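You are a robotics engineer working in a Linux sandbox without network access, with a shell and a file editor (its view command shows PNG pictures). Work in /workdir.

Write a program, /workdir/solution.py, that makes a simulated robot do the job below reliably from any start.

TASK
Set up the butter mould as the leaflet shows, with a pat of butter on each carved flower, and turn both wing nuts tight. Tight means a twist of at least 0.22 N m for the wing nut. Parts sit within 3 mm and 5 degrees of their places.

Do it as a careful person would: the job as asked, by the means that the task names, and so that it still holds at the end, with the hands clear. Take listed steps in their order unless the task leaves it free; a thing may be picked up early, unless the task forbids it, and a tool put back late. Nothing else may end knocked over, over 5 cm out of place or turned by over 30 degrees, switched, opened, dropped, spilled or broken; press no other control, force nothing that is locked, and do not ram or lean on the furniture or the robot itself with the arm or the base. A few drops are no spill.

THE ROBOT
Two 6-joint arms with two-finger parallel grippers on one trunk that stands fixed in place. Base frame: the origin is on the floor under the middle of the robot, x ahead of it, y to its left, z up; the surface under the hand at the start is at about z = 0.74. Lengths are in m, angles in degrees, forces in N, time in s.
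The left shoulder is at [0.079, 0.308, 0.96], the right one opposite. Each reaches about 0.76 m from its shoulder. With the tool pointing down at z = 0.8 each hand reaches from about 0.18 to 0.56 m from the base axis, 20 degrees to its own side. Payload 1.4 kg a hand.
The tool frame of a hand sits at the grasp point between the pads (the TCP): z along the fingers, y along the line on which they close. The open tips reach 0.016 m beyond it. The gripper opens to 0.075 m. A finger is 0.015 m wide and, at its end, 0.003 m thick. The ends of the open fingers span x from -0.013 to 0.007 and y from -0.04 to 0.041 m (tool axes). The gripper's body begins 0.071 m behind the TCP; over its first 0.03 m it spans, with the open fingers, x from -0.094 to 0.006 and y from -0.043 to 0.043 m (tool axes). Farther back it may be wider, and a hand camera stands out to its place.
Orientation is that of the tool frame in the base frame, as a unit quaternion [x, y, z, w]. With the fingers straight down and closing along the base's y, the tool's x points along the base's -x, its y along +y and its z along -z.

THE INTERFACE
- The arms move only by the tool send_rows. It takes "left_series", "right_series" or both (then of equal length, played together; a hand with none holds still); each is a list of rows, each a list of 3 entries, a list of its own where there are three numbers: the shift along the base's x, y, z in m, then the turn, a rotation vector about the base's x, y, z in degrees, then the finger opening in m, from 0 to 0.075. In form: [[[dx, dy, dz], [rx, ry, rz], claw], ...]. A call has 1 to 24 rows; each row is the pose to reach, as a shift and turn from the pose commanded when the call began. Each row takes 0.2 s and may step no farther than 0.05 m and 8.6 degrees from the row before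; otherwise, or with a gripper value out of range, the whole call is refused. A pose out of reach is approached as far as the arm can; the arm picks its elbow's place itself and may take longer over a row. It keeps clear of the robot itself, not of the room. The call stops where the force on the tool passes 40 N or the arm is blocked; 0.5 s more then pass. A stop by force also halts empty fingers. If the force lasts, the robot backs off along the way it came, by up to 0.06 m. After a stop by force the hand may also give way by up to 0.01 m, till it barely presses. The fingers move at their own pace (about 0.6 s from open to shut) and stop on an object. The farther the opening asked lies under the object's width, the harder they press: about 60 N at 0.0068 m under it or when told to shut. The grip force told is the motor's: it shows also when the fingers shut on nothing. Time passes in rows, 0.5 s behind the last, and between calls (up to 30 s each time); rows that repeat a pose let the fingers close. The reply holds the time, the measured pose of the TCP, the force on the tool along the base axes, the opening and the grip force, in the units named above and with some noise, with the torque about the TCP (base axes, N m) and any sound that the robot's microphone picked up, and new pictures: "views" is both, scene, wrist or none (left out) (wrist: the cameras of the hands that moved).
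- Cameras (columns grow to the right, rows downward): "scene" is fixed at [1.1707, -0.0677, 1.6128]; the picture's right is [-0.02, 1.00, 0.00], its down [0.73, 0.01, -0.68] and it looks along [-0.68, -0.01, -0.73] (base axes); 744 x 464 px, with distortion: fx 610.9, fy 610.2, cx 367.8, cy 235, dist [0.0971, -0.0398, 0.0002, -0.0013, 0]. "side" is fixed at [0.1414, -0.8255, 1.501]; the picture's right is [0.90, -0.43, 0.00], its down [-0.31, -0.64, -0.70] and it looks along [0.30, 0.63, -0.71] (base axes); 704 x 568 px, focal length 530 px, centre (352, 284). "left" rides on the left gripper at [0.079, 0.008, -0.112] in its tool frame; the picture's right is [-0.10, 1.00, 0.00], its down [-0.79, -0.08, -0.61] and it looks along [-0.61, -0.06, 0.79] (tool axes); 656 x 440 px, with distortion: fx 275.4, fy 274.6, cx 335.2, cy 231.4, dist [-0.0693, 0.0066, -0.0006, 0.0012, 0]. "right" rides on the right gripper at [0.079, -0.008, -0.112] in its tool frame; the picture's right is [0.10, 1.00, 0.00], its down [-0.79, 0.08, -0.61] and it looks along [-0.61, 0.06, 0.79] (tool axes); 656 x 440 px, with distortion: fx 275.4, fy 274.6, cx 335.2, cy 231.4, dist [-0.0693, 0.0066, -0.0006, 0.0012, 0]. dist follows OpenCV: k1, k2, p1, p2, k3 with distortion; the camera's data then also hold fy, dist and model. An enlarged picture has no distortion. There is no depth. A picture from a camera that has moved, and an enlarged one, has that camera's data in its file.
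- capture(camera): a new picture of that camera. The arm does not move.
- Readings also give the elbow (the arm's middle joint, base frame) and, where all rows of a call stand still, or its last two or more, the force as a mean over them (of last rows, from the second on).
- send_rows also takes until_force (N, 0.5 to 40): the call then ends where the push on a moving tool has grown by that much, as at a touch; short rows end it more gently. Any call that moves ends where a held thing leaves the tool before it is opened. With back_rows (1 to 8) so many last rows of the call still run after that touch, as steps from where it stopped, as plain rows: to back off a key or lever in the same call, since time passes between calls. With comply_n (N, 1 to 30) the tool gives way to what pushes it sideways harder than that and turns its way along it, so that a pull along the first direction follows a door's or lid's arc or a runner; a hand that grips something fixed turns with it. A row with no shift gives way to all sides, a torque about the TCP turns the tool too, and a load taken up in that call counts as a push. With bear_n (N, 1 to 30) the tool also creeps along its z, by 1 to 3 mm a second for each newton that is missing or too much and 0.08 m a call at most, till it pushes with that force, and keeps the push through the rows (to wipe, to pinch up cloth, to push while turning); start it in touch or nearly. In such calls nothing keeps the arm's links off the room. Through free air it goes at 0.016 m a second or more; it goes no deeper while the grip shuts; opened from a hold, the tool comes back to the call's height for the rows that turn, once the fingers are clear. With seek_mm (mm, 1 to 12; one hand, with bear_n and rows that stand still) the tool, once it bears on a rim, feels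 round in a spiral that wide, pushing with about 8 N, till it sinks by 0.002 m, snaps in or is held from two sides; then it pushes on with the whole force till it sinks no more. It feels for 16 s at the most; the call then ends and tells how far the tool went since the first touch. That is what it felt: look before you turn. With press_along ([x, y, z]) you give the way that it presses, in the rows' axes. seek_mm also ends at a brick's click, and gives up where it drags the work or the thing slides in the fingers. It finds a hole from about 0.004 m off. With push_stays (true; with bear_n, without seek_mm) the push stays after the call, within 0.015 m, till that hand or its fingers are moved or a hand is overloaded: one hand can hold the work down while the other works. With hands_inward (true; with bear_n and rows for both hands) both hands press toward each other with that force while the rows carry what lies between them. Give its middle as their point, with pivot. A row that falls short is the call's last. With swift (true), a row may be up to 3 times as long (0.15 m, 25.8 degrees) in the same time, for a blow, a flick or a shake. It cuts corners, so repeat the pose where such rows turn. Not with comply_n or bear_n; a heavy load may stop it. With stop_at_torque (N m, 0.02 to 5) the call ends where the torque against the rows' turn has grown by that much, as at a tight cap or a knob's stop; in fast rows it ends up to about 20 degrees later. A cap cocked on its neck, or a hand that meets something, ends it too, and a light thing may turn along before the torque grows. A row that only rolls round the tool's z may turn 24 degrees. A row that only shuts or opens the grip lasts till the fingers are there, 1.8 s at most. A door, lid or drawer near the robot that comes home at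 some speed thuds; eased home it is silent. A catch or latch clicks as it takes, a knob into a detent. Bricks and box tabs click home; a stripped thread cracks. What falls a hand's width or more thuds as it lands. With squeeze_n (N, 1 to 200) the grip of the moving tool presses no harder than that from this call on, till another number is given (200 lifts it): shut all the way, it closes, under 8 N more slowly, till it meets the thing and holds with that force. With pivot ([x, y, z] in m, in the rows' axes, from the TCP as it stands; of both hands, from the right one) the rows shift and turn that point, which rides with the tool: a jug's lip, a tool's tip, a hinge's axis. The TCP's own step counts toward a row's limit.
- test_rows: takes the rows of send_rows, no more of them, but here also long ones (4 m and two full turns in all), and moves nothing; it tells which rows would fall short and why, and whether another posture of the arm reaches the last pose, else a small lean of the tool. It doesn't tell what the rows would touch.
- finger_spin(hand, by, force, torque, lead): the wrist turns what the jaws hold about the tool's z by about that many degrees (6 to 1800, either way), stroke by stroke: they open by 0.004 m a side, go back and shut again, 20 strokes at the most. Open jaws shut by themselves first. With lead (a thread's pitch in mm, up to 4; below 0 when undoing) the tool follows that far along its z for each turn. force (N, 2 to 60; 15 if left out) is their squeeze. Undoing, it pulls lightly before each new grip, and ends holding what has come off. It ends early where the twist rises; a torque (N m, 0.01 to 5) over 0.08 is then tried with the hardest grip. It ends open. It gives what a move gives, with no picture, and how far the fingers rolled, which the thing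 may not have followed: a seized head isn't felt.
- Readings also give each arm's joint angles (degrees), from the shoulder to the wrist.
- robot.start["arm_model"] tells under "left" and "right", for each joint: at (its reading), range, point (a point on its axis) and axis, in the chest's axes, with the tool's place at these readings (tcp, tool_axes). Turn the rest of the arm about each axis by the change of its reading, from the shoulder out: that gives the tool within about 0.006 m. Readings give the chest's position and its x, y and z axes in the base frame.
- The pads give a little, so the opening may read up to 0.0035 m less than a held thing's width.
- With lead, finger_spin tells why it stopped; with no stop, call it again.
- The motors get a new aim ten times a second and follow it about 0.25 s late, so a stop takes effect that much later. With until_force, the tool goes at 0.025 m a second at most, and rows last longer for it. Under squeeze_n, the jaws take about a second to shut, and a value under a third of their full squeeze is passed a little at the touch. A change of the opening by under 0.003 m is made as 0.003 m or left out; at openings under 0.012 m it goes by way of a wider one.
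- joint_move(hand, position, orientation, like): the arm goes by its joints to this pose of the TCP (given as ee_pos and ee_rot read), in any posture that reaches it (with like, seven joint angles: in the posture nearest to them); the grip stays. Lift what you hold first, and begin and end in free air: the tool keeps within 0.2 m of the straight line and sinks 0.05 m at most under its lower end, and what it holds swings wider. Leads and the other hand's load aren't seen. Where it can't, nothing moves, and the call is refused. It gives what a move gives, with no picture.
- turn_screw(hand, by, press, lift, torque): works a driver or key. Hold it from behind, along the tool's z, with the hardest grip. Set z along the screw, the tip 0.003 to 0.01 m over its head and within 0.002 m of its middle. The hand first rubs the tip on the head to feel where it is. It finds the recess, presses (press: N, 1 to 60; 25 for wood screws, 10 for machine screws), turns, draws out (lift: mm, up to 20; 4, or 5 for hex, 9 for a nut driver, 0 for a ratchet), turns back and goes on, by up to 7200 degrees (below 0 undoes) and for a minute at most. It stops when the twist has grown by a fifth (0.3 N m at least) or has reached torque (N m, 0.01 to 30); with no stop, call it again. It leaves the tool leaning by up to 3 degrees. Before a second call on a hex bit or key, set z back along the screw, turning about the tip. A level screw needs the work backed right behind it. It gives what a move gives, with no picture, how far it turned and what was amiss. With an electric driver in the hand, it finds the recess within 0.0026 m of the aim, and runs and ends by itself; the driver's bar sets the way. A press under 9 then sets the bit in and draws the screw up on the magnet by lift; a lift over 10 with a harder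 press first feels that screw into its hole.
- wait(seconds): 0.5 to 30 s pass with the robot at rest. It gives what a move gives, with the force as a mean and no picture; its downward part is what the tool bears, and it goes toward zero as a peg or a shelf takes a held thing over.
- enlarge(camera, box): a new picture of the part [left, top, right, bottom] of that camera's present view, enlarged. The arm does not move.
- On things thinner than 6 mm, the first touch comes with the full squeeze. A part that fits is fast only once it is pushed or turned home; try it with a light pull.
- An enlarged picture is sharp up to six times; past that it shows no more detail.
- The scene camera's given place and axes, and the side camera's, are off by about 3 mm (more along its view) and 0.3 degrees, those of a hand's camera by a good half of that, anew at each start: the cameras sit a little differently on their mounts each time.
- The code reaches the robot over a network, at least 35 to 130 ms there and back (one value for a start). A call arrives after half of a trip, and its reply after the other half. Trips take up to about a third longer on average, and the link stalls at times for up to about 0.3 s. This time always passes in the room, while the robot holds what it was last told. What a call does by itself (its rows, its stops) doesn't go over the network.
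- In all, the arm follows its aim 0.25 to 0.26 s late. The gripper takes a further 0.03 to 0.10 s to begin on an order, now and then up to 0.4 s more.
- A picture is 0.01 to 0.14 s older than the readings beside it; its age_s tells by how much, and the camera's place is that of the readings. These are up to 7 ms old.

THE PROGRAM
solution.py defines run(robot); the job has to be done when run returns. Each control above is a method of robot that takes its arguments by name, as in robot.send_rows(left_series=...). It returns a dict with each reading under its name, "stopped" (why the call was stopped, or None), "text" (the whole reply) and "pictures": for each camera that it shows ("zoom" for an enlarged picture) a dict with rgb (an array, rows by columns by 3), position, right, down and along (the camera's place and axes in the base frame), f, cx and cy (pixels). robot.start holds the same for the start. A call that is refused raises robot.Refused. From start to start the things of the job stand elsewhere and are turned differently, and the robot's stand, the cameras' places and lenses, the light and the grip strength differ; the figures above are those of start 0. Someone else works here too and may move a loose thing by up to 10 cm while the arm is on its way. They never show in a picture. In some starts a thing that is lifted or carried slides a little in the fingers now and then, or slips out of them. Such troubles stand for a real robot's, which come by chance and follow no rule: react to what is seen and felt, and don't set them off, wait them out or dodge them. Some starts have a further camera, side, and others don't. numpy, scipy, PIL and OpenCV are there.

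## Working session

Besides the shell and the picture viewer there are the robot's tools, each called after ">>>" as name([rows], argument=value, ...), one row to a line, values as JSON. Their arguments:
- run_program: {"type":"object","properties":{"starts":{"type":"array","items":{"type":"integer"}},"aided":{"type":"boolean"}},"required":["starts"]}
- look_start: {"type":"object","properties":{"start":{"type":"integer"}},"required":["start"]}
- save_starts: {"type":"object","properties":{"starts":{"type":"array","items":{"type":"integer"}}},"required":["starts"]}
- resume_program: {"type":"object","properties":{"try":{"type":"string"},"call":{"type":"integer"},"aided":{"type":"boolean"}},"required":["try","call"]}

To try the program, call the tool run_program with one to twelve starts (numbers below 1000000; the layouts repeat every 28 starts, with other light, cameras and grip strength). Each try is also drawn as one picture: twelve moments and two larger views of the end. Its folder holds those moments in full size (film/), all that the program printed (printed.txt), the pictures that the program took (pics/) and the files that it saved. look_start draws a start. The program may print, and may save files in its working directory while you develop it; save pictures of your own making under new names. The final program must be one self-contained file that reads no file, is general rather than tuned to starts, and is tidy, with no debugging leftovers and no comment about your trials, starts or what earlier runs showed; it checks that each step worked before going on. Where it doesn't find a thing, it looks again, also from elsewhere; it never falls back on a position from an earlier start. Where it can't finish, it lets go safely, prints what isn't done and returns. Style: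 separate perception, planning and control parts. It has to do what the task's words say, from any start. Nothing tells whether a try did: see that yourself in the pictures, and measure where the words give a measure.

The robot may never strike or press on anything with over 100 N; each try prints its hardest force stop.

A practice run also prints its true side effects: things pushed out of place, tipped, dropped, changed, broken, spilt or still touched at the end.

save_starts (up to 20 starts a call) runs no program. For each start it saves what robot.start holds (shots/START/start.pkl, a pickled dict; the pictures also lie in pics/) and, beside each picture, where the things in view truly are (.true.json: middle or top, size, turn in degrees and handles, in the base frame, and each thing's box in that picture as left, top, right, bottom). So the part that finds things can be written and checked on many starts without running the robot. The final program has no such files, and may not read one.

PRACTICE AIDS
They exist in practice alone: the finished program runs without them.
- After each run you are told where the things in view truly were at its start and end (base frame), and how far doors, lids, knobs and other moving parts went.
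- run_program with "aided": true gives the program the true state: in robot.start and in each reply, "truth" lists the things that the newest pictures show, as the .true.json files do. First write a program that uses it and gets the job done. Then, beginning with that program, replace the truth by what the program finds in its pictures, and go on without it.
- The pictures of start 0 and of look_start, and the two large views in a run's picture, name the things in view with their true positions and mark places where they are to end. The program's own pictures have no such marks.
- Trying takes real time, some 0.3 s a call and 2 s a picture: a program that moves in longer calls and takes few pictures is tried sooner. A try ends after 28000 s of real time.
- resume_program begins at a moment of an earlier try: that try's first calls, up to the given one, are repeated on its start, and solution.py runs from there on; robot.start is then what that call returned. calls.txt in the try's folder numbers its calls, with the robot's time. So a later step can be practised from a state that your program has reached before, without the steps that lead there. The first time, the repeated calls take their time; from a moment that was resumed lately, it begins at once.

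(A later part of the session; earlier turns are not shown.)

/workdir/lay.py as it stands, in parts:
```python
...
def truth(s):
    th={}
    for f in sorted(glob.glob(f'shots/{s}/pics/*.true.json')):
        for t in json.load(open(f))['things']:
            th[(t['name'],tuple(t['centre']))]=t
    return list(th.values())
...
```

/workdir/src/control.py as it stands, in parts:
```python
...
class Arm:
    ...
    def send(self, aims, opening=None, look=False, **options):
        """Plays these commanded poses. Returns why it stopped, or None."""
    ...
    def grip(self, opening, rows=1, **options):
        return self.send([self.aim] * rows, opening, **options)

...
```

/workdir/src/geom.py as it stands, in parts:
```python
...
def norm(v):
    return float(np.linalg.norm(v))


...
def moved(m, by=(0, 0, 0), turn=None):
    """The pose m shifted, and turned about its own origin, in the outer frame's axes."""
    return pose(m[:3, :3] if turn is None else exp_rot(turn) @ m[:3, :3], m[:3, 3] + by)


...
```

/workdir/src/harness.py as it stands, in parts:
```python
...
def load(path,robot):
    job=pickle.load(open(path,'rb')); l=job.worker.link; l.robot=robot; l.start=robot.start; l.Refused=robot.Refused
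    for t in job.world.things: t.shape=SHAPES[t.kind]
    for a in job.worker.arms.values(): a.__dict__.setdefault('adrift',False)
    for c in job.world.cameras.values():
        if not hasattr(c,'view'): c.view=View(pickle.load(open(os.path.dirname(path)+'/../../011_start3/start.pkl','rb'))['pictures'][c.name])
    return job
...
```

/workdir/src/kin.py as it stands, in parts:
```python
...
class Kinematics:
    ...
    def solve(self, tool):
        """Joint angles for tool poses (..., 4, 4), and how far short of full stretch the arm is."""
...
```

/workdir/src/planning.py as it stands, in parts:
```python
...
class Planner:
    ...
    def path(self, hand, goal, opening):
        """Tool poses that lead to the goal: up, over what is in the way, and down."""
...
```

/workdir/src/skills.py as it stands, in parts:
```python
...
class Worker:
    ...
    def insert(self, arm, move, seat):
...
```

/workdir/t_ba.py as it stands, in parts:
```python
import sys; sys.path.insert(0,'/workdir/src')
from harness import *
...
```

```bash
cd /workdir; cat src/control.py src/skills.py
```

```text
from planning import *

# ---------------------------------------------------------------- control

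ROW_SHIFT, ROW_TURN, MAX_ROWS = 0.045, 8.0 * DEG, 24
SWINGS_BELOW = 32 * DEG


class Lag:
    """How far each joint comes to rest from its aim: friction against the last motion, and sag. Learnt on the way."""

    def __init__(self):
        self.state = np.column_stack([np.array([0.13, 0.3, 0.25, 0.12, 0.2, 0.15]), np.zeros(6)]) * DEG
        self.cov = np.tile(np.diag([0.12 * DEG, 0.2 * DEG]) ** 2, (6, 1, 1))

    def lead(self, motion):
        return self.state[:, 0] * np.tanh(motion / (0.04 * DEG)) + self.state[:, 1]

    def learn(self, motion, travel, lag):
        self.cov[:, 0, 0] += (0.01 * DEG) ** 2
        self.cov[:, 1, 1] += (0.02 * DEG) ** 2 + (0.004 * travel) ** 2
        for j in np.flatnonzero(np.abs(motion) > 0.08 * DEG):
            row = np.array([np.sign(motion[j]), 1])
            gain = self.cov[j] @ row / (row @ self.cov[j] @ row + (0.06 * DEG) ** 2)
            self.state[j] += gain * np.clip(lag[j] - row @ self.state[j], -0.4 * DEG, 0.4 * DEG)
            self.cov[j] -= np.outer(gain, row @ self.cov[j])


class Arm:
    """Moves one hand by true poses and looks through its camera."""

    def __init__(self, link, world, name):
        self.link, self.world, self.name = link, world, name
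        self.hand = world.hands[name]
        self.kin, self.lag = self.hand.kin, Lag()
        self.aim = self.hand.reading.copy()
        self.opening = min(self.hand.width, OPEN)
        self.picture = self.view = None
        self.adrift = False

    def rows(self, aims):
        return [[d.tolist(), (a / DEG).tolist(), self.opening] for d, a in (pose_gap(self.aim, p) for p in aims)]

    def update(self, reply, aim):
        self.aim = self.hand.reading.copy() if reply["stopped"] else aim
        self.adrift |= bool(reply["stopped"])
        self.picture = reply["pictures"].get(self.name)

    def send(self, aims, opening=None, look=False, **options):
        """Plays these commanded poses. Returns why it stopped, or None."""
        self.opening = self.opening if opening is None else float(np.clip(opening, 0, OPEN))
        for first in range(0, len(aims), MAX_ROWS):
            part = aims[first:first + MAX_ROWS]
            if look and first + MAX_ROWS >= len(aims):
                options["views"] = "wrist"
            reply = self.link.send_rows(**{self.name + "_series": self.rows(part)}, **options)
            self.world.take_reading(reply)
            self.update(reply, part[-1])
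            if reply["stopped"]:
                return reply["stopped"]
        return None

    def aims(self, tools, pace=1.0):
        """Commanded poses that take the tool through these true poses, straight in joint space, ahead by the lag."""
        aims, aimed, was = [self.aim], self.kin.solve(self.aim)[0], self.hand.joints_for(self.hand.tool)
        for tool, before in zip(tools, [None, *tools]):
            if tool is before:
                aims.append(aims[-1])
                continue
            q = self.hand.joints_for(tool)
            goal, count = q + self.lag.lead(q - was), 1
            while True:
                leg = [aims[-1]] + [self.kin.frames(aimed + (goal - aimed) * i / count)[2] for i in range(1, count + 1)]
                gaps = [pose_gap(a, b) for a, b in zip(leg, leg[1:])]
                over = max(max(norm(d) / ROW_SHIFT, norm(a) / ROW_TURN) for d, a in gaps) / pace
                if over <= 1 or count > 200:
                    break
                count = max(count + 1, int(count * over))
            aims, aimed, was = aims + leg[1:], goal, q
        return aims[1:]

    def go(self, tools, opening=None, pace=1.0, free=True, **options):
        """Moves through these true poses; `free` says that nothing is touched on the way."""
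        before = self.hand.joints_for(self.hand.tool)
        last = self.hand.joints_for(tools[-2]) if len(tools) > 1 else before
        aims = self.aims(tools, pace)
        settling = 6 if self.kin.solve(aims[-1])[0][2] < SWINGS_BELOW else 1
        stopped = self.send(aims + aims[-1:] * settling, opening, **options)
        if free and not stopped:
            now = self.hand.joints_for(self.hand.tool)
            motion = self.hand.joints_for(tools[-1]) - last if len(tools) > 1 else now - before
            likely = self.kin.frames(now + self.lag.lead(motion))[2]
            if self.adrift or norm(pose_gap(likely, self.aim)[0]) > 0.012:
                self.aim, self.adrift = likely, False
            else:
                self.lag.learn(motion, np.abs(now - before).max(), self.kin.solve(self.aim)[0] - now)
        return stopped

    def straight(self, tool, step=0.015, start=None):
        """True poses on the straight way to this one, from where the tool is or from `start`."""
        start = self.hand.tool if start is None else start
        d, a = pose_gap(start, tool)
        count = max(1, math.ceil(max(norm(d) / step, norm(a) / (ROW_TURN * 0.9))))
        return [between(start, tool, i / count) for i in range(1, count + 1)]

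    def grip(self, opening, rows=1, **options):
        return self.send([self.aim] * rows, opening, **options)

    def look(self):
        """Fits the model to the picture from where the hand now is."""
        self.view = View(self.picture or self.link.capture(camera=self.name)["pictures"][self.name])
        self.picture = None
        self.world.observe(self.view, self.hand)


def go_together(paths, **options):
    """Takes both arms through their true poses, row by row."""
    aims = {arm: arm.aims(tools) for arm, tools in paths.items()}
    count = max(map(len, aims.values()))
    aims = {arm: [rows[len(rows) * i // count] for i in range(count)] + rows[-1:] for arm, rows in aims.items()}
    for first in range(0, count + 1, MAX_ROWS):
        parts = {arm: rows[first:first + MAX_ROWS] for arm, rows in aims.items()}
        reply = next(iter(aims)).link.send_rows(**{arm.name + "_series": arm.rows(p) for arm, p in parts.items()}, **options)
        next(iter(aims)).world.take_reading(reply)
        for arm, part in parts.items():
            arm.update(reply, part[-1])
        if reply["stopped"]:
            return reply["stopped"]
    return None
from control import *


class Trouble(Exception):
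    """A step did not go as planned; the job looks again and plans anew."""


class Seat:
    """A part's place in the base's frame. It is let go `drop` above it and may first touch at the `entries` above it."""

    def __init__(self, kind, x, y, z, turn=0, entries=(), drop=0):
        self.kind, self.pose = kind, pose(rot_z(turn * DEG), np.array([x, y, z]) * MM)
        self.entries, self.drop = np.array(entries) * MM, drop * MM
        self.thing = None

    def poses(self):
        return [self.pose @ pose(rot_z(a * DEG)) for a in range(0, 360, 30 if self.kind == "wing nut" else 180)]


def leaflet_steps():
    return [[Seat("carved plate", x, 0, 24, entries=[5]) for x in (-39, 39)],
            [Seat("long side", 0, y, 18, entries=[18, 6]) for y in (-29, 29)],
            [Seat("cross board", x, 0, 24, 90, entries=[50, 22]) for x in (0, -78, 78)],
            [Seat("butter pat", x, 0, 36, entries=[38], drop=23) for x in (-39, 39)],
            [Seat("pressing block", x, 0, 64, entries=[10]) for x in (-39, 39)],
            [Seat("press bar", 0, 0, 97, entries=[23])],
            [Seat("wing nut", x, 0, 120, entries=[1]) for x in (-118, 118)]]


SQUEEZE = {"butter pat": 4.0, "wing nut": 12.0}
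ON_TABLE = spread((2, 2, 0.2), (0.2, 0.2, 4))


class Worker:
    """The handling skills."""

    def __init__(self, link, world, planner):
        self.link, self.world, self.planner = link, world, planner
        self.arms = {hand: Arm(link, world, name) for name, hand in world.hands.items()}
        self.base = world.of_kind("base")[0]

    def note(self, *words):
        pass

    def travel(self, arm, goal, opening=None, look=True):
        up, middle, over = self.planner.path(arm.hand, goal, arm.opening if opening is None else opening)
        rise = arm.straight(up, 0.025) if norm(pose_gap(arm.hand.tool, up)[0]) > 2 * MM else []
        arm.go(rise + [middle, over] + arm.straight(goal, 0.02, over), opening, look=look)

    def park(self, arm):
        side = np.sign(arm.kin.foot[1])
        home = pose(tool_rot(side * 0.5, 0), (0.25, side * 0.46, 0.98))
        if norm(pose_gap(arm.hand.tool, home)[0]) > 0.05:
            self.travel(arm, home, look=False)

    def call_on(self, hand):
        """The arm of this hand, with the other one out of its way."""
        for other, arm in self.arms.items():
            if other is not hand:
                self.park(arm)
        return self.arms[hand]

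    def watch(self, arm, *things):
        arm.look()
        self.note("look", arm, things)

    def glance(self, points, *things):
        """Fits the model to an enlarged picture of these points from the scene camera."""
        camera = self.world.cameras["scene"]
        box = camera.box_round(points)
        if box:
            view = View(self.link.enlarge(camera="scene", box=box)["pictures"]["zoom"])
            self.world.observe(view, camera)
            self.note("glance", view, things)

    def steer(self, arm, target, tolerance, tries=3):
        """Corrects by the readings till the tool is at the pose."""
        for _ in range(tries):
            if norm(pose_gap(arm.hand.tool, target)[0]) < tolerance:
                break
            arm.go([target], pace=0.3)

    def pick(self, arm, move):
        thing, hand = move.thing, arm.hand

        def tool(height):
            return raised(stance(thing) @ move.tool, height)

        over = apply(thing.pose, thing.shape.corners)[:, 2].max() - apply(tool(0), CLOUD.hull)[:, 2].min()
        self.travel(arm, tool(over + 0.04), min(move.width + 18 * MM, OPEN))
        self.watch(arm, thing)
        arm.go(arm.straight(tool(over + 0.005)), look=True)
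        self.watch(arm, thing)
        touching = bool(lies(thing.pose))
        arm.go(arm.straight(tool(-1.5 * MM * touching), 0.006), free=not touching, look=True)
        self.watch(arm, thing)
        self.steer(arm, tool(0), (4 if touching else 1.5) * MM)
        self.note("grasp", arm, tool(0))
        arm.grip(0, squeeze_n=SQUEEZE.get(thing.kind, 200))
        self.note("width", hand.width / MM, move.width / MM)
        if not -4.5 * MM < hand.width - move.width < 2.5 * MM:
            raise Trouble("the grip on the %s failed" % thing.kind)
        planned, grip = inv(move.tool), inv(hand.tool) @ thing.pose
        d, turn = pose_gap(planned, grip)
        grip, cov = moved(planned, d * [1, 0, 1], turn * [0, 1, 0]), spread((0.8, 0.2, 0.8), (0.4, 1.5, 0.25))
        if thing.kind == "butter pat":
            across = np.abs(move.tool[:2, 1])
            thing.shape = make_butter(squeezed=1 - across * (1 - (hand.width + 0.2 * MM) / move.width))
        elif thing.kind == "pressing block":
            grip = moved(grip, turn=planned[:3, 2] * (turn @ planned[:3, 2]))
            cov = cov + spread(0, (0, 0, 3), planned[:3, :3])
        elif thing.kind == "wing nut":
            grip = inv(hand.tool) @ thing.pose
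            grip = moved(grip, -apply(grip, UP * WING_TIP) * [0, 1, 0])
            about_tips = carried(np.eye(3), -grip[:3, 2] * WING_TIP)
            cov = about_tips @ spread((1, 0.3, 1), (4, 7, 4)) @ about_tips.T
        self.world.take(thing, hand, grip, cov)
        arm.go(arm.straight(raised(hand.tool, 0.03), 0.01), look=True)
        self.watch(arm, thing)

    def let_go(self, arm, move, slack):
        """Opens the fingers a little and takes the hand straight up."""
        arm.grip(min(move.width + slack, OPEN), 2)
        self.world.put(move.thing, move.thing.pose, spread(1.5, 2), arm.hand)

    def put_down(self, arm, move):
        thing = move.thing

        def tool(height):
            planned = move.place @ (move.tool if thing.kind == "wing nut" else inv(thing.grip))
            lowest = apply(planned @ thing.grip, thing.shape.corners)[:, 2].min()
            return raised(planned, TABLE + height - lowest)

        self.travel(arm, tool(0.02))
        self.watch(arm, thing)
        arm.go(arm.straight(tool(-1.5 * MM), 0.005), free=False)
        self.note("tilt", math.degrees(math.acos(thing.pose[2, 2])))
        self.let_go(arm, move, 0.016)
        self.world.put(thing, at_rest(thing.pose), ON_TABLE)
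        arm.go(arm.straight(raised(arm.hand.tool, 0.05)), look=True)
        self.watch(arm, thing)

    def misfit(self, thing, place):
        """How far the part's lower corners are from over their places, and how high the highest is above its place."""
        corners = np.array([(x, y, 0) for x in (-0.5, 0.5) for y in (-0.5, 0.5)]) * thing.shape.size
        gaps = apply(inv(place) @ thing.pose, corners) - corners
        return np.abs(gaps[:, :2]).max(), gaps[:, 2].max()

    def inspect(self, arm, thing):
        """Looks at a part and the mould from the hand, and from across the table."""
        self.watch(arm, thing, self.base)
        self.glance(apply(thing.pose, thing.shape.corners), thing, self.base)

    def hover(self, arm, thing, local, height, tolerance):
        """Brings the held part over its seat, and corrects it by eye."""
        for _ in range(3):
            arm.go(arm.straight(self.base.pose @ raised(local, height) @ inv(thing.grip), 0.008), look=True)
            self.watch(arm, thing, self.base)
            if self.misfit(thing, self.base.pose @ local)[0] < tolerance:
                break
        self.note("align", thing, self.base.pose @ local)

    def peck(self, arm, thing, local, entry, depth):
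        """Lowers the part past an entry. Where it lands on the rim, the picture shows how to aim the next try."""
        offset, limit, rng = np.zeros(3), np.array([4 * MM, 4 * MM, 2 * DEG]), np.random.default_rng(0)

        def tool(height):
            return self.base.pose @ local @ pose(rot_z(offset[2]), (*offset[:2], height)) @ inv(thing.grip)

        for attempt in range(12):
            above = tool(entry + 4 * MM)
            arm.go([above] * 3 + arm.straight(tool(depth), 0.0025, above), pace=0.3, free=False, look=True)
            self.world.jolt(thing)
            self.watch(arm, thing, self.base)
            if attempt % 3 == 1 or thing.kind == "butter pat":
                self.glance(apply(thing.pose, thing.shape.corners), thing, self.base)
            self.note("down", thing, self.base.pose @ local, entry, depth, arm.hand.force, offset)
            if self.misfit(thing, self.base.pose @ local)[1] < entry - 2.5 * MM:
                return offset
            at = inv(self.base.pose @ local) @ thing.pose
            scatter = rng.normal(size=3) * [0.6 * MM, 0.6 * MM, 0.5 * MM / thing.shape.size[0]] * (attempt > 2)
            offset = np.clip(offset - 0.7 * np.array([*at[:2, 3], yaw_of(at)]) + scatter, -limit, limit)
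        raise Trouble("the %s does not go in" % thing.kind)

    def sweep_in(self, arm, thing, local):
        """Drags a long side's lower corner across the groove till it drops in, then lowers the other end."""
        out, end = np.sign(local[1, 3] * local[1, 1]), np.sign(apply(inv(thing.grip), PAD)[0])
        corner = np.array([end * 98, out * 5, 0]) * MM

        def play(step, *keys):
            """Each key: the corner's shift toward its end, outward and up (mm), and how far the other end is raised."""
            path = [arm.hand.tool]
            for x, y, z, pitch in keys:
                at = pose(rot_y(end * pitch * DEG), corner + np.array([end * x, out * y, z]) * MM) @ shift(*-corner)
                path += arm.straight(self.base.pose @ local @ at @ inv(thing.grip), step * MM, path[-1])
            arm.go(path[1:], free=z > 20, look=True)
            self.world.jolt(thing)
            self.watch(arm, thing, self.base)
            self.note("down", thing, self.base.pose @ local, 0, z * MM, arm.hand.force, np.zeros(3))
            return apply(inv(self.base.pose @ local) @ thing.pose, corner)[2]

        for attempt in range(4):
            play(8, (-6, 3.5 + attempt, 23, 2))
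            low = play(1.5, (-6, 3.5 + attempt, 9, 2), (-6, 1, 0, 2), (-6, -7, 0, 2), (-6, 5, 0, 2), (-6, 0, 0, 2))
            for reach in (8, 9, 10):
                if 2.5 * MM < low < 12 * MM:
                    low = play(2, (-6, -reach, 0, 2), (-6, reach, 0, 2), (-6, -reach, 0, 2), (-6, 0, 0, 2))
            for _ in range(2 * (low < 3.5 * MM)):
                play(3, (-4, 0, 1, 2), (7, 0, 1, 2), (7, 0, 0, 0), (6, 0, -2, -1), (0, 0, -3, 0))
                if self.misfit(thing, self.base.pose @ local)[1] < 3 * MM:
                    return
        raise Trouble("the long side does not go in")

    def insert(self, arm, move, seat):
        thing, local = move.thing, seat.poses()[move.goal]
        self.travel(arm, self.base.pose @ raised(local, seat.entries[0] + 0.022) @ inv(thing.grip))
        self.watch(arm, thing, self.base)
        self.hover(arm, thing, local, seat.entries[0] + 0.009, 4 * MM)
        self.glance(apply(thing.pose, thing.shape.corners), thing, self.base)
        if thing.kind == "long side":
            self.sweep_in(arm, thing, local)
        else:
            self.hover(arm, thing, local, seat.entries[0] + 0.004, 1.5 * MM)
            for entry in seat.entries:
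                offset = self.peck(arm, thing, local, entry, max(entry - 7 * MM, -3 * MM))
            end = pose(rot_z(offset[2] / 2), (*offset[:2] / 2, seat.drop or -3 * MM))
            arm.go(arm.straight(self.base.pose @ local @ end @ inv(thing.grip), 0.005), free=False, look=True)
            self.world.jolt(thing)
            self.watch(arm, thing, self.base)
            self.note("down", thing, self.base.pose @ local, 0, 0, arm.hand.force, offset)
        self.let_go(arm, move, 0.02 if seat.drop else 0.007)
        self.world.put(thing, self.base.pose @ local, spread((1, 1, 2), 1.5), self.base)
        arm.go(arm.straight(raised(arm.hand.tool, 0.05), 0.01), look=True)
        self.watch(arm, thing, self.base)
        self.note("placed", thing, self.base.pose @ local)
        thing.base, seat.thing = self.base, thing

    def move_base(self, site):
        base = self.base
        for attempt in range(2):
            tools, site, lift = self.planner.carry_base(base, site)
            for hand, (start, _) in tools.items():
                self.travel(self.arms[hand], raised(start, 0.075), 0.045)
                self.watch(self.arms[hand], base)
            tools, site, lift = self.planner.carry_base(base, site)
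            if all(norm(pose_gap(hand.tool, ends[0])[1]) < 0.3 for hand, ends in tools.items()):
                break
        arms = {self.arms[hand]: ends for hand, ends in tools.items()}
        for arm, (start, _) in arms.items():
            arm.go(arm.straight(raised(start, 0.06)) + arm.straight(start, start=raised(start, 0.06)))
            self.steer(arm, start, 1.5 * MM)
            arm.grip(0, squeeze_n=30)
            self.note("width", arm.hand.width / MM, 16)
        first = base.pose
        studs = {arm: apply(inv(first), apply(ends[0], PAD)) for arm, ends in arms.items()}
        count = int(max(norm(pose_gap(*ends)[0]) for ends in arms.values()) / 0.012) + 2

        def tool(arm, part, height):
            m = between(*arms[arm], part)
            return moved(m, apply(between(first, site, part), studs[arm]) - apply(m, PAD) + UP * height)

        rises = np.linspace(0, lift, int(lift / 0.01) + 2)[1:]
        way = [(0, h) for h in rises] + [(p, lift) for p in np.linspace(0, 1, count)[1:]] + [(1, lift - h) for h in rises]
        go_together({arm: [tool(arm, *at) for at in way] for arm in arms})
        a, b = sorted(arms, key=lambda arm: studs[arm][0])
        pads = [apply(arm.hand.tool, PAD) for arm in (a, b)]
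        where = pose(rot_z(math.atan2(*(pads[1] - pads[0])[1::-1])), (*np.mean(pads, 0)[:2], TABLE))
        self.note("base", where, site, lift)
        self.world.put(base, where, spread((3, 3, 0.2), (0.1, 0.1, 1.5)))
        for arm in arms:
            arm.grip(0.045, 2)
        for arm in arms:
            arm.go(arm.straight(raised(arm.hand.tool, 0.08)), look=True)
            self.watch(arm, base)
```

```bash
cd /workdir; cat src/job.py src/harness.py t_plan.py lay.py
```

```text
from skills import *


class Job:
    def __init__(self, worker):
        self.worker, self.world, self.planner = worker, worker.world, worker.planner
        self.steps = leaflet_steps()
        self.site = None
        self.prepared = False

    def route(self, thing, seats, base_pose, aside=False):
        goals = [base_pose @ raised(p, seat.drop) for seat in seats for p in seat.poses()]
        costs = np.where(GRASPS[thing.kind].tools[:, 2, 2] < -0.999, 0, np.inf) if thing.kind == "wing nut" else 0.0
        return self.planner.route(thing, goals, costs, aside, regrasp=thing.kind not in ("long side", "cross board"))

    def prepare(self):
        base = self.worker.base
        if self.site is None:
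            self.site = self.planner.site(base)
            self.planner.reserved = [footprint(base.shape, self.site, 0.03)]
        there = self.planner.lying_on(base, self.site)
        if there:
            thing = there[0]
            move = self.route(thing, next(s for s in self.steps if s[0].kind == thing.kind), self.site, aside=True)
            self.worker.note("move", move)
            arm = self.worker.call_on(move.hand)
            self.worker.pick(arm, move)
            self.worker.put_down(arm, move)
        else:
            self.worker.move_base(self.site)
            self.planner.reserved = [footprint(base.shape, base.pose, 0.03)]
            self.prepared = True

    def advance(self):
        """Does the next piece of work. Returns False when there is none left."""
        if not self.prepared:
            self.prepare()
            return True
        seat = next((seat for step in self.steps for seat in step if not seat.thing), None)
        if seat is None:
            return False
        moves = [self.route(t, [seat], self.worker.base.pose) for t in self.world.of_kind(seat.kind) if not t.base]
        move = min((m for m in moves if m), key=lambda m: m.cost)
        self.worker.note("move", move)
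        arm = self.worker.call_on(move.hand)
        self.worker.pick(arm, move)
        if move.goal is None:
            self.worker.put_down(arm, move)
        else:
            self.worker.insert(arm, move, seat)
        return True
import pickle, time, os, json, sys
from job import *
import world as W
np.set_printoptions(precision=1,suppress=True,linewidth=170)
SH={k:SHAPES[f().name] for k,f in MAKE.items()}
def truth_pose(t):
    n=t['name']; c=np.array(t['centre'],float); R=rot_z(t['yaw']*DEG)
    if n=='wing nut' and t['tilt']>45:
        R=R@rot_x(math.pi/2); return pose(R,c-R[:,2]*.0115)
    c[2]=t['foot_top_z'][0]; return pose(R,c)
class Link:
    def __init__(s,robot,n=0): s.robot=robot; s.n=n; s.start=robot.start; s.clock=0; s.Refused=robot.Refused; s.truth={}
    def __getattr__(s,k):
        if k.startswith('__') or k=='robot': raise AttributeError(k)
        f=getattr(s.robot,k)
        def call(**kw):
            s.n+=1; r=f(**kw); s.clock=r.get('clock') or s.clock
            if r.get('truth'): s.truth=r['truth']
            if REC: os.makedirs('rec',exist_ok=True); pickle.dump((k,kw,r),open('rec/%03d.pkl'%s.n,'wb'))
            if r['stopped']: print('  [%d] STOP'%s.n,r['stopped'])
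            for line in r['text'].split('\n'):
                if not line.startswith(('clock','left_','right_','chest','taken','left joints','right joints','truth')) and k!='enlarge': print('  [%d] >'%s.n,line[:300])
            return r
        return call
    def __getstate__(s): return {k:v for k,v in s.__dict__.items() if k not in('robot','Refused','start')}
def draw(view,bodies,hands=(),scale=2,crop=None,scene=None,spacing=3):
    im=cv2.resize(view.rgb,None,fx=scale,fy=scale,interpolation=cv2.INTER_CUBIC)
    for b in bodies:
        e=visible_edges(view,b,scene or bodies,hands,spacing)
        for p,r in zip(e['pixel'],e['rim']):
            cv2.circle(im,tuple(np.round(((p+.5)*scale-.5)*16).astype(int).tolist()),9,(255,0,255) if r else (0,255,0),-1,cv2.LINE_AA,4)
    if crop: im=im[int(crop[1]*scale):int(crop[3]*scale),int(crop[0]*scale):int(crop[2]*scale)]
    return im
def zoom_box(view,pts,pad=8):
    px=view.project(pts)[0]; lo=np.maximum(px.min(0)-pad,0); hi=np.minimum(px.max(0)+pad,[view.width,view.height])
    return [int(lo[0]),int(lo[1]),int(hi[0]),int(hi[1])] if (hi-lo).min()>8 else None
def add_truth(w,things,cov=spread((1,1,.2),(.2,.2,1))):
    from planning import Floor
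    for t in things:
        if t['name'] in SH and t['name']!='leaflet': w.add(Thing(SH[t['name']],truth_pose(t)),cov)
    if not w.of_kind('board stand'):
        c=sorted(w.of_kind('cross board'),key=lambda t:t.pose[1,3])[-1]
        w.add(Thing(SH['board stand'],c.pose@pose(rot_z(-math.pi/2),[0,0,-.008])),cov)
    if not w.of_kind('slate'):
        a,b=w.of_kind('butter pat'); w.add(Thing(SH['butter slate'],pose(a.pose[:3,:3]@rot_z(math.pi/2),(a.pose[:3,3]+b.pose[:3,3])/2-UP*.008)),spread((3,3,.2),(.2,.2,2)))
    fl=Floor(); u=np.zeros(Floor.SIZE,np.uint8)
    lo=min(apply(t.pose,t.shape.corners)[:,0].min() for t in w.things); hi=max(apply(t.pose,t.shape.corners)[:,1].max() for t in w.things)
    Floor.paint(u,[(x,y) for x in(lo-.02,.7) for y in(-.55,hi)],1); fl.usable=u>0
    return fl

def f1(v,k=1): return '['+' '.join('%.1f'%x for x in np.asarray(v)/k)+']'
def lean_of(T): return math.degrees(math.asin(np.clip(-T[2,0],-1,1)))
class DevWorker(Worker):
    def note(s,what,*a):
        n='[%d %.0fs]'%(s.link.n,s.link.clock)
        if what=='look':
            arm,things=a; bad=[t for t in s.world.things if t.seen[1]>10 and t.seen[0]<.6]
            if bad or VERB or any(t.seen[0]<.8 for t in things): print(n,'look',arm.name[0],' '.join('%s %.2f/%d'%(t.kind[:5],*t.seen) for t in things),'| bad:',[t.kind[:5] for t in s.world.things if t.seen[1]>10 and t.seen[0]<.6])
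            im=draw(arm.view,[t for t in s.world.things if t.seen[1]],[b for h in s.world.hands.values() for b in h.bodies()],scene=s.world.things)
            os.makedirs('ov',exist_ok=True); cv2.imwrite('ov/%03d.jpg'%s.link.n,im[...,::-1],[1,85])
        elif what=='glance':
            view,things=a
            if VERB or any(t.seen[0]<.8 for t in things): print(n,'glance',' '.join('%s %.2f/%d'%(t.kind[:5],*t.seen) for t in things),'| bad:',[t.kind[:5] for t in s.world.things if t.seen[1]>10 and t.seen[0]<.6])
            im=draw(view,[t for t in s.world.things if t.seen[1]],[b for h in s.world.hands.values() for b in h.bodies()],scene=s.world.things,spacing=5)
            os.makedirs('ov',exist_ok=True); cv2.imwrite('ov/%03d.jpg'%s.link.n,im[...,::-1],[1,85])
        elif what=='grasp': d,r=pose_gap(a[1],a[0].hand.tool); print(n,'grasp miss',f1(d,MM),f1(r,DEG))
        elif what in('align','down','placed'):
            m=inv(a[1])@a[0].pose; print(n,what,f1(m[:3,3],MM),f1(log_rot(m[:3,:3]),DEG),*(('entry %.0f cmd %.0f F'%(a[2]/MM,a[3]/MM),f1(a[4]),'off',f1(a[5]/[MM,MM,DEG]),s.brief(a[0])) if what=='down' else ()))
            if what=='placed': s.show_truth(a[0])
        elif what=='move': m=a[0]; print(n,'=== move',m.thing.kind,m.hand.name,'cost %.1f lean %.0f w %.0f'%(m.cost,lean_of(m.place@m.tool),m.width/MM),f1(m.thing.pose[:3,3],MM),'->',f1(m.place[:3,3],MM),m.goal)
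        elif what=='base': print(n,'base',f1(a[0][:3,3],MM),'%.1f'%(yaw_of(a[0])/DEG),'site',f1(a[1][:3,3],MM),'%.1f'%(yaw_of(a[1])/DEG),a[2])
        else: print(n,what,*[round(x,2) if isinstance(x,float) else x for x in a])
    def watch(s,arm,*things):
        Worker.watch(s,arm,*things)
        for t in things:
            if CHEAT and not t.holder and not t.base and t.seen[0]<.6 and t.seen[1]>10:
                tr=[x for x in s.link.truth if x['name'] in SH and SH[x['name']].name==t.kind]
                x=min(tr,key=lambda x:norm(np.array(x['centre'])-t.centre)); p=truth_pose(x)
                p=min((p@pose(rot_z(a)) for a in ((0,) if t.kind=='wing nut' else (0,math.pi))),key=lambda p:norm(pose_gap(p,t.pose)[1]))
                print('CHEAT refind',t.kind,f1(p[:3,3],MM)); s.world.put(t,p,ON_TABLE); Worker.watch(s,arm,*things)
                raise Trouble('moved')
    def brief(s,thing):
        tr=[t for t in s.link.truth if t['name'] in SH and SH[t['name']].name==thing.kind]
        if not tr: return ''
        t=min(tr,key=lambda t:norm(np.array(t['centre'])-thing.centre)); return 'T z%.0f t%s'%(t['foot_top_z'][0]/MM-740,t['tilt'])
    def show_truth(s,thing):
        tr=[t for t in s.link.truth if t['name'] in SH and SH[t['name']].name==thing.kind]
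        if tr:
            t=min(tr,key=lambda t:norm(np.array(t['centre'])-thing.centre)); print('    truth',t['centre'],t['yaw'],t['tilt'],t['foot_top_z'],'est',f1(thing.centre,MM),'%.1f'%(yaw_of(thing.pose)/DEG))
def save(job):
    for a in job.worker.arms.values(): a.view=None
    os.makedirs('ck',exist_ok=True); pickle.dump(job,open('ck/%03d.pkl'%job.worker.link.n,'wb')); print('CHECKPOINT',job.worker.link.n,'%.0fs real'%(time.time()-T0))
def load(path,robot):
    job=pickle.load(open(path,'rb')); l=job.worker.link; l.robot=robot; l.start=robot.start; l.Refused=robot.Refused
    for t in job.world.things: t.shape=SHAPES[t.kind]
    for a in job.worker.arms.values(): a.__dict__.setdefault('adrift',False)
    for c in job.world.cameras.values():
        if not hasattr(c,'view'): c.view=View(pickle.load(open(os.path.dirname(path)+'/../../011_start3/start.pkl','rb'))['pictures'][c.name])
    return job
T0=time.time()
GOLOG=[]; LOOKLOG=[]
_go=Arm.go
def go_logged(s,tools,*a,**k):
    q0=s.hand.joints_for(s.hand.tool); r=_go(s,tools,*a,**k)
    GOLOG.append(dict(n=s.link.n,arm=s.name,q0=q0,qs=[s.hand.joints_for(t) for t in tools],aim=s.kin.solve(s.aim)[0],q=s.hand.joints_for(s.hand.tool),free=k.get('free',True),lag=s.lag.state.copy(),force=s.hand.force))
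    if VERB:
        d,t=pose_gap(tools[-1],s.hand.tool); g=GOLOG[-1]
        print('   go miss',f1(d,MM),f1(t,DEG),'dq',np.round((g['q']-g['qs'][-1])/DEG,2).tolist(),'aim-q',np.round((g['aim']-g['q'])/DEG,2).tolist())
    pickle.dump(GOLOG,open('go.pkl','wb'))
    return r
Arm.go=go_logged
_look=Arm.look
def look_logged(s):
    p=s.hand.tool; _look(s); d,t=pose_gap(p,s.hand.tool)
    LOOKLOG.append(dict(n=s.link.n,arm=s.name,q=s.hand.joints.copy(),reading=s.hand.reading.copy(),tool=s.hand.tool,before=p,err=s.hand.error.copy(),cam=s.hand.pose,width=s.hand.width,things=[(t.kind,t.pose.copy(),t.seen,bool(t.holder)) for t in s.world.things],held=[t.kind for t in s.world.things if t.holder is s.hand],pts=sum(t.seen[1] for t in s.world.things if t.seen[0]>.6 and not t.holder)))
    pickle.dump(LOOKLOG,open('look.pkl','wb'))
    if VERB: print('   look moved tool',f1(d,MM),f1(t,DEG))
Arm.look=look_logged
VERB=False
CHEAT=True
REC=True

def advance(job):
    for k in range(3):
        try: r=job.advance(); break
        except Trouble as e:
            print('TROUBLE',e)
            if str(e)!='moved': raise
    save(job); return r
import sys; sys.path.insert(0,'src')
from harness import *
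from planning import *
from lay import truth
def make(s):
    st=pickle.load(open(f'shots/{s}/start.pkl','rb')); w=World(st); fl=add_truth(w,truth(s)); return w,Planner(w,fl)
SEATS=[('carved plate',shift(x*.039,0,.022)) for x in(-1,1)]+[('long side',shift(0,y*.029,.016)) for y in(-1,1)]+[('cross board',pose(rot_z(math.pi/2),(x*.078,0,.022))) for x in(0,-1,1)]+[('butter pat',shift(x*.039,0,.057)) for x in(-1,1)]+[('pressing block',shift(x*.039,0,.062)) for x in(-1,1)]+[('press bar',shift(0,0,.095))]+[('wing nut',shift(x*.118,0,.119)) for x in(-1,1)]
def lean(T): return math.degrees(math.asin(np.clip(T[2,0]*-1,-1,1)))
for s in map(int,sys.argv[1:]):
    w,P=make(s); base=w.of_kind('base')[0]; t0=time.time()
    where=P.site(base); there=P.lying_on(base,where); cb=P.carry_base(base,where); print('lift',cb and cb[2],end=' '); P.reserved=[footprint(base.shape,where,.03)]
    print(s,'site',where[:2,3]/MM,round(yaw_of(where)/DEG),[t.kind[:3] for t in there],end=' | ')
    def goals(k,m): return [where@m@pose(rot_z(a*DEG)) for a in (range(0,360,30) if k=='wing nut' else (0,180))]
    def gc(k): return np.where(GRASPS[k].tools[:,2,2]<-.999,0,np.inf) if k=='wing nut' else 0
    for t in there:
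        m=P.route(t,sum((goals(k,m) for k,m in SEATS if k==t.kind),[]),gc(t.kind),aside=True)
        if not m: print('NO aside',t.kind,end=' '); continue
        t.pose=m.place
    base.pose=where; P.reserved=[footprint(base.shape,where,.02)]
    for k,seat in SEATS:
        for n in range(4):
            ms=[P.route(t,goals(k,seat),gc(k),regrasp='board' not in k and 'side' not in k) for t in w.of_kind(k) if not t.base]
            ms=[m for m in ms if m]
            if not ms: print('NONE',k,[np.linalg.norm(t.pose[:2,3]-[.06,np.sign(t.pose[1,3])*.3]).round(3) for t in w.of_kind(k) if not t.base],end=' '); break
            m=min(ms,key=lambda m:m.cost); m.thing.pose=m.place
            if m.goal is None: print('~',end=''); continue
            if k=='butter pat': m.thing.pose=raised(m.place,-.023)
            m.thing.base=base; print('%s%s%d:%.1f'%(k[:2],m.hand.name[0].upper(),lean(m.place@m.tool),m.cost),end=' '); break
    print('%.0fs'%(time.time()-t0))
import json,glob,pickle,numpy as np,sys
def truth(s):
    th={}
    for f in sorted(glob.glob(f'shots/{s}/pics/*.true.json')):
        for t in json.load(open(f))['things']:
            th[(t['name'],tuple(t['centre']))]=t
    return list(th.values())
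if __name__=='__main__':
  for s in range(20):
    d=pickle.load(open(f'shots/{s}/start.pkl','rb'))
    print('==',s,'cams',list(d['pictures']), 'scene',d['pictures']['scene']['position'], d['pictures']['scene']['f'], d['pictures']['scene']['rgb'].shape,'hand f',d['pictures']['left']['f'],d['pictures']['left']['rgb'].shape,'chest',d['chest position'], d['left_ee_pos'], d['right_ee_pos'])
    th=sorted(truth(s),key=lambda t:t['name'])
    print('; '.join(f"{t['name']} {t['centre'][0]:.2f},{t['centre'][1]:.2f},{t['centre'][2]:.3f} y{t['yaw']:.0f}"+(f" t{t['tilt']}" if t['tilt'] else '') for t in th if t['name'] not in('cross board','long side')))
```

```bash
cd /workdir; ls runs | tail -5; ls runs/032_start3 runs/032_start3/ck; tail -40 runs/032_start3/printed.txt | cut -c1-260; tail -8 runs/032_start3/calls.txt | cut -c1-200; du -sh runs; df -h /workdir | tail -1
```

```text
028_start3
029_start3
030_start3
031_start3
032_start3
runs/032_start3:
calls.txt
ck
film
film.png
go.pkl
look.pkl
pics
printed.txt
rec
solution.py

runs/032_start3/ck:
358.pkl
   back [-0.6 -0.3 -5.9] -147 0.88 0.854 -146.0 [ 1.3 -0.3 -0.1] [0.01, 0.03, 0.01] w59.8 roll -49.9 aim -49.9 [0.375, -0.014] -81.0 748s
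[326 748s] grasp miss [-1.7 3.4 1.9] [-0.2 -0.2 -0.4]
turn 0 [-0.2 -0.2 -5.8] 55 0.68 0.854 60.0 [ 0.8 -2.3  2.6] [-0.01, 0.22, 0.09] w16.3 roll 101.1 aim 101.7 [0.375, -0.014] -81.0 758s
   back [-0.2 -0.4 -6.1] 57 0.76 0.854 60.0 [0.  0.1 0.1] [0.01, 0.02, 0.02] w60.2 roll -77.9 aim -77.7 [0.375, -0.014] -81.0 766s
[331 766s] grasp miss [-0.3 1.5 0.3] [0.6 -0.5 -0.4]
turn 1 [-0.2 -0.4 -6.1] -131 0.54 0.853 -114.0 [-0.1 -0.9  1.5] [-0.02, 0.02, 0.03] w16.3 roll 96.2 aim 96.6 [0.375, -0.014] -81.0 780s
   back [-0.3 -0.5 -6.4] -130 0.64 0.853 -115.0 [ 4.3 -3.4 -0.7] [0.03, 0.03, -0.01] w59.8 roll -71.5 aim -71.5 [0.375, -0.014] -81.0 788s
[337 788s] grasp miss [-0.5 0.7 0.6] [0.4 -0.4 -0.7]
turn 2 [-0.2 -0.4 -7.4] 50 0.59 0.852 60.0 [ 0.  -0.2  1.4] [0.08, 0.1, 0.03] w16.0 roll 101.7 aim 102.0 [0.375, -0.014] -81.0 801s
   back [-0.3 -0.5 -7.4] 49 0.61 0.852 60.0 [-3.4  0.4 -1. ] [-0.03, -0.06, 0.04] w59.8 roll -73.7 aim -73.5 [0.375, -0.014] -81.0 809s
[343 809s] grasp miss [-1.3 0.7 0.6] [0.7 -0.6 -0.0]
turn 3 [-0.3 -0.5 -7.4] -139 0.48 0.852 -118.0 [-0.3 -0.5  2.3] [0.03, 0.06, 0.06] w16.0 roll 100.9 aim 101.3 [0.375, -0.014] -81.0 820s
   back [-0.2 -0.5 -7.7] -137 0.57 0.852 -119.0 [ 0.7 -0.2 -1.9] [0.0, 0.0, -0.01] w59.8 roll -64.8 aim -64.6 [0.375, -0.014] -81.0 828s
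[349 828s] grasp miss [-0.1 1.2 0.8] [0.4 -0.4 -0.1]
turn 4 [-0.2 -0.5 -7.7] 43 0.49 0.851 60.0 [ 0.4 -0.5  2.9] [0.02, 0.06, 0.06] w16.0 roll 102.2 aim 102.8 [0.375, -0.014] -81.0 840s
   back [-0.2 -0.6 -8.1] 46 0.65 0.851 60.0 [ 1.1 -0.3  0.3] [0.02, 0.02, 0.01] w60.2 roll -66.4 aim -66.2 [0.375, -0.014] -81.0 848s
[355 848s] grasp miss [-0.7 -0.9 1.7] [0.6 -0.2 -0.4]
  [357] STOP stopped in row 14 (left hand): the torque grew by the amount asked; the commanded pose is now the measured one
  [357] > stopped in row 14 (left hand): the torque grew by the amount asked; the commanded pose is now the measured one
turn 5 [-0.2 -0.6 -8.1] -48 0.51 0.851 -32.0 [-0.2 -0.3 -0.5] [-0.04, 0.1, -0.07] w16.0 roll 20.1 aim 20.2 [0.375, -0.014] -81.0 856s
CHECKPOINT 358 303s real
[0.0, 0.01, -0.06] -20.2
[-0.02, 0.02, -0.01] -20.2
[-0.02, 0.02, -0.04] -20.2
[-0.03, 0.02, -0.03] -20.1
355 848.1 s send_rows
356 851.5 s send_rows
357 855.9 s send_rows
358 856.0 s capture
359 857.7 s wait
360 858.9 s wait
361 860.0 s wait
362 861.2 s wait
1.3G	runs
/dev/vda        252G  3.2G   79G   4% /
```

```bash
cd /workdir; cat > solution.py <<'E'
import sys; sys.path.insert(0,'/workdir/src')
from harness import *
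import harness
def run(robot):
    job=load('/workdir/runs/032_start3/ck/358.pkl',robot); W=job.worker; w=job.world
    harness.CHEAT=False
    move=job.move; thing=move.thing; arm=W.arms[move.hand]; hand=arm.hand; seat=job.steps[6][0]
    def rep(tag,r):
        t=min((t for t in W.link.truth if t['name']=='wing nut'),key=lambda t:norm(t['centre']-thing.centre)); b=W.link.truth[0]
        print(tag,t['foot_top_z'][0],t['yaw'],hand.force,hand.torque.tolist(),'w%.1f'%(hand.width/MM),'roll %.1f aim %.1f'%(hand.joints[5]/DEG,arm.kin.solve(arm.aim)[0][5]/DEG),b['centre'][:2],b['yaw'])
    arm.grip(0,2,squeeze_n=200)
    for k in range(22):
        r=arm.send([moved(arm.aim,turn=-UP*2*DEG)]*3,look=True); rep(k,r)
    for k in range(4):
        r=arm.send([moved(arm.aim,turn=UP*1.5*DEG)]*3,look=True); rep(k,r)
E
```

```text
(no output)
```

>>> resume_program(try="032_start3", call=358, aided=true)

```text
start 3: the program ran to its end; ended at 888 s after 27 calls; force stops 0; side effects: bm nut1 is still touched; picture: runs/033_start3/film.png
truly, at the start (base frame, m): mould base middle [0.481, -0.015, 0.8], turned -87.0 degrees; long side middle [0.375, 0.405, 0.776], turned -9.0 degrees; long side middle [0.367, 0.355, 0.776], turned -9.0 degrees; cross board middle [0.36, 0.306, 0.773], turned -9.0 degrees; cross board middle [0.352, 0.256, 0.773], turned -9.0 degrees; cross board middle [0.345, 0.207, 0.773], turned -9.0 degrees; carved plate middle [0.542, 0.42, 0.746], turned -51.0 degrees; butter pat middle [0.366, -0.286, 0.762], turned -1.0 degrees; pressing block middle [0.528, 0.28, 0.756], turned -10.0 degrees; carved plate middle [0.518, -0.24, 0.746], turned 33.0 degrees; butter pat middle [0.365, -0.372, 0.762], turned -1.0 degrees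; pressing block middle [0.595, -0.492, 0.756], turned -109.0 degrees; press bar middle [0.259, -0.282, 0.747], turned -98.0 degrees; wing nut middle [0.358, 0.015, 0.749], turned 55.0 degrees; wing nut middle [0.284, 0.021, 0.749], turned -166.0 degrees; board stand middle [0.36, 0.306, 0.75], turned -99.0 degrees
truly, at the end (base frame, m): mould base middle [0.373, -0.015, 0.8], turned -82.0 degrees; long side middle [0.344, -0.02, 0.786], turned -82.0 degrees; long side middle [0.402, -0.011, 0.786], turned -82.0 degrees; cross board middle [0.373, -0.016, 0.789], turned 8.0 degrees; cross board middle [0.362, 0.062, 0.789], turned 8.0 degrees; cross board middle [0.384, -0.092, 0.789], turned 8.0 degrees; pressing block middle [0.367, 0.023, 0.82], turned -82.0 degrees; pressing block middle [0.38, -0.053, 0.82], turned -82.0 degrees; press bar middle [0.374, -0.016, 0.844], turned -82.0 degrees; wing nut middle [0.497, -0.363, 0.749], turned -159.0 degrees; wing nut middle [0.356, 0.102, 0.862], turned -65.0 degrees; board stand middle [0.36, 0.306, 0.75], turned -99.0 degrees; little fir middle [0.33, -0.64, 0.767], turned -90.0 degrees; butter slate middle [0.365, -0.329, 0.744], turned -91.0 degrees; red candle middle [0.46, -0.6, 0.781], turned -90.0 degrees; turned post middle [0.52, -0.6, 0.821], turned -90.0 degrees
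1, 0.11] w15.7 roll 20.5 aim 22.0 [0.375, -0.014] -81.0
1 0.851 -34.0 [-1.  -0.4  0.4] [-0.07, -0.04, 0.17] w15.7 roll 22.1 aim 23.8 [0.375, -0.014] -81.0
2 0.851 -35.0 [-0.3 -0.8  1. ] [-0.02, -0.06, 0.19] w15.7 roll 23.4 aim 25.6 [0.375, -0.014] -81.0
3 0.851 -36.0 [0.1 0.7 0.3] [-0.27, -0.05, 0.2] w15.7 roll 25.2 aim 27.5 [0.375, -0.014] -81.0
4 0.851 -38.0 [ 0.8 -0.7  1.2] [-0.21, -0.02, 0.23] w15.7 roll 26.8 aim 29.3 [0.375, -0.014] -81.0
5 0.851 -40.0 [0.5 0.5 1.9] [-0.31, -0.03, 0.27] w15.7 roll 28.4 aim 31.2 [0.375, -0.014] -81.0
6 0.851 -41.0 [ 0.5 -0.9  0.3] [-0.1, 0.07, 0.33] w15.7 roll 30.1 aim 33.0 [0.375, -0.014] -81.0
7 0.851 -43.0 [ 1.8 -1.7  1. ] [-0.06, 0.05, 0.3] w15.7 roll 31.8 aim 34.8 [0.375, -0.014] -81.0
8 0.851 -45.0 [ 1.7 -0.3  2.4] [-0.11, 0.05, 0.35] w15.7 roll 33.3 aim 36.7 [0.375, -0.014] -81.0
9 0.851 -46.0 [-0.9  1.2  0. ] [-0.15, 0.02, 0.41] w15.7 roll 35.3 aim 38.5 [0.375, -0.014] -81.0
10 0.851 -48.0 [-0.8  0.3  0.2] [-0.11, -0.05, 0.45] w15.7 roll 36.8 aim 40.4 [0.375, -0.014] -81.0
11 0.851 -49.0 [-1.5 -0.4  0.1] [-0.01, 0.04, 0.49] w15.7 roll 38.3 aim 42.2 [0.375, -0.014] -81.0
12 0.851 -51.0 [ 1.4 -0.1  0.5] [-0.13, 0.06, 0.5] w15.7 roll 39.9 aim 44.1 [0.375, -0.014] -81.0
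13 0.851 -52.0 [-1.   0.2 -0.4] [-0.01, 0.02, 0.56] w15.7 roll 41.7 aim 45.9 [0.375, -0.014] -81.0
14 0.851 -54.0 [0.7 0.4 0.7] [-0.37, -0.01, 0.61] w15.7 roll 43.1 aim 47.8 [0.375, -0.014] -81.0
15 0.851 -55.0 [ 0.8 -0.4  1.1] [-0.21, 0.1, 0.63] w15.7 roll 44.8 aim 49.6 [0.375, -0.014] -81.0
16 0.851 -57.0 [-0.1 -0.9  1.5] [-0.2, 0.17, 0.72] w15.7 roll 46.3 aim 51.5 [0.375, -0.014] -81.0
17 0.851 -58.0 [ 0.6  0.1 -0.4] [-0.16, 0.12, 0.74] w15.7 roll 48.1 aim 53.4 [0.375, -0.014] -81.0
18 0.851 -60.0 [ 2.2 -2.4  0.3] [0.12, 0.46, 0.75] w15.7 roll 50.0 aim 55.3 [0.374, -0.014] -81.0
19 0.851 -62.0 [-0.9 -0.5  0.5] [-0.34, 0.17, 0.81] w15.7 roll 51.5 aim 57.1 [0.374, -0.014] -81.0
20 0.851 -63.0 [ 1.2 -1.3  0.4] [-0.02, 0.21, 0.82] w16.0 roll 53.0 aim 59.0 [0.374, -0.014] -81.0
21 0.851 -65.0 [-0.3  0.1 -0.1] [-0.08, 0.25, 0.9] w16.0 roll 55.0 aim 60.9 [0.373, -0.015] -82.0
0 0.851 -65.0 [ 0.4  0.7 -0.1] [-0.27, 0.23, 0.64] w15.7 roll 55.0 aim 59.5 [0.373, -0.015] -82.0
1 0.851 -65.0 [0.2 1.5 0.8] [-0.27, 0.17, 0.48] w15.7 roll 54.9 aim 58.1 [0.373, -0.015] -82.0
2 0.851 -65.0 [0.  1.5 0. ] [-0.35, 0.01, 0.29] w15.7 roll 54.5 aim 56.7 [0.373, -0.015] -82.0
3 0.851 -65.0 [1.9 0.1 0.2] [-0.28, -0.02, 0.19] w15.7 roll 54.2 aim 55.3 [0.373, -0.015] -82.0
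```

```bash
cd /workdir; python - <<'E'
import os,glob,pickle
for run in ('032_start3','021_start3'):
    fs=sorted(glob.glob(f'runs/{run}/rec/*.pkl')); last=None
    out=[]
    for f in fs[:40]:
        k,kw,r=pickle.load(open(f,'rb')); t=os.path.getmtime(f)
        n=len(kw.get('left_series') or kw.get('right_series') or [])
        if last: out.append('%s%d%s:%.1f/%.1f'%(k[0],n,'p' if r['pictures'] else '',t-last[0],(r.get('clock') or last[1])-last[1]))
        last=(t,r.get('clock') or (last[1] if last else 0))
    print(run,' '.join(out))
E
```

```text
032_start3 s22p:3.9/4.9 s1:4.7/3.8 s24p:12.4/7.0 s1:3.2/1.7 s24:3.3/5.4 s3p:3.2/1.1 s1:3.1/3.5 s24:13.4/8.4 s3p:4.6/1.1 s1:2.7/1.6 s24:3.6/5.5 s2p:1.6/0.9 s1:3.5/3.5 s24:19.2/8.6 s3p:3.8/1.2 s1:2.1/1.4 s24:3.2/5.6 s3p:2.7/1.2 s1:3.4/3.3 s24:14.3/6.7 s3p:4.0/1.1 s1:4.6/1.8 s24:4.4/5.4 s1p:1.6/0.7 s1:3.9/3.7 s24:15.5/6.8 s2p:4.0/1.0 s1:4.3/2.2 s24:3.1/5.4 s2p:1.5/1.0 s1:3.3/3.4 s24:8.4/4.4 c0p:1.2/0.0
021_start3 s8p:2.2/2.2 s4p:2.7/1.8 s5p:2.9/1.9 s1:3.0/2.5 s5p:3.6/1.6 s23p:10.5/5.6 s3p:3.2/1.5 e0p:1.9/0.0 s2p:3.9/1.8 s9p:4.4/2.7 e0p:1.6/0.0 s3p:3.6/1.9 s2:4.0/1.5 s7p:2.5/2.0 s20p:5.9/5.0 s4p:2.8/1.7 s4p:2.2/1.5 s1:2.2/2.2 s5p:3.6/1.6 s23p:9.8/5.4 s3p:3.6/1.5 e0p:1.5/0.0 s2p:4.4/2.1 s9p:4.8/2.7 e0p:1.8/0.0 s3p:4.4/2.1 s2:3.5/1.4 s7p:2.9/2.0 s18:4.6/4.7 s12p:3.9/3.0 s4p:2.1/1.5 s5p:2.2/1.7 s2:1.1/1.1 s1:1.2/1.0 s5p:2.8/1.6 s15p:8.0/3.7 s3p:4.3/1.6 e0p:1.6/0.0 s2p:3.3/1.7
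```

```bash
cd /workdir; cat > solution.py <<'E'
import time,os
def run(robot):
    t=time.time(); print('start %.1f'%(t%1000),os.getpid())
    for k in range(6):
        robot.send_rows(left_series=[[[0,0,.001*(i%2)],[0,0,0],.075] for i in range(24)])
    print('end %.1f'%(time.time()%1000), 'took %.1f'%(time.time()-t))
E
nproc; free -m
```

```text
2
               total        used        free      shared  buff/cache   available
Mem:            3984         334        3647          13         225        3650
Swap:              0           0           0
```

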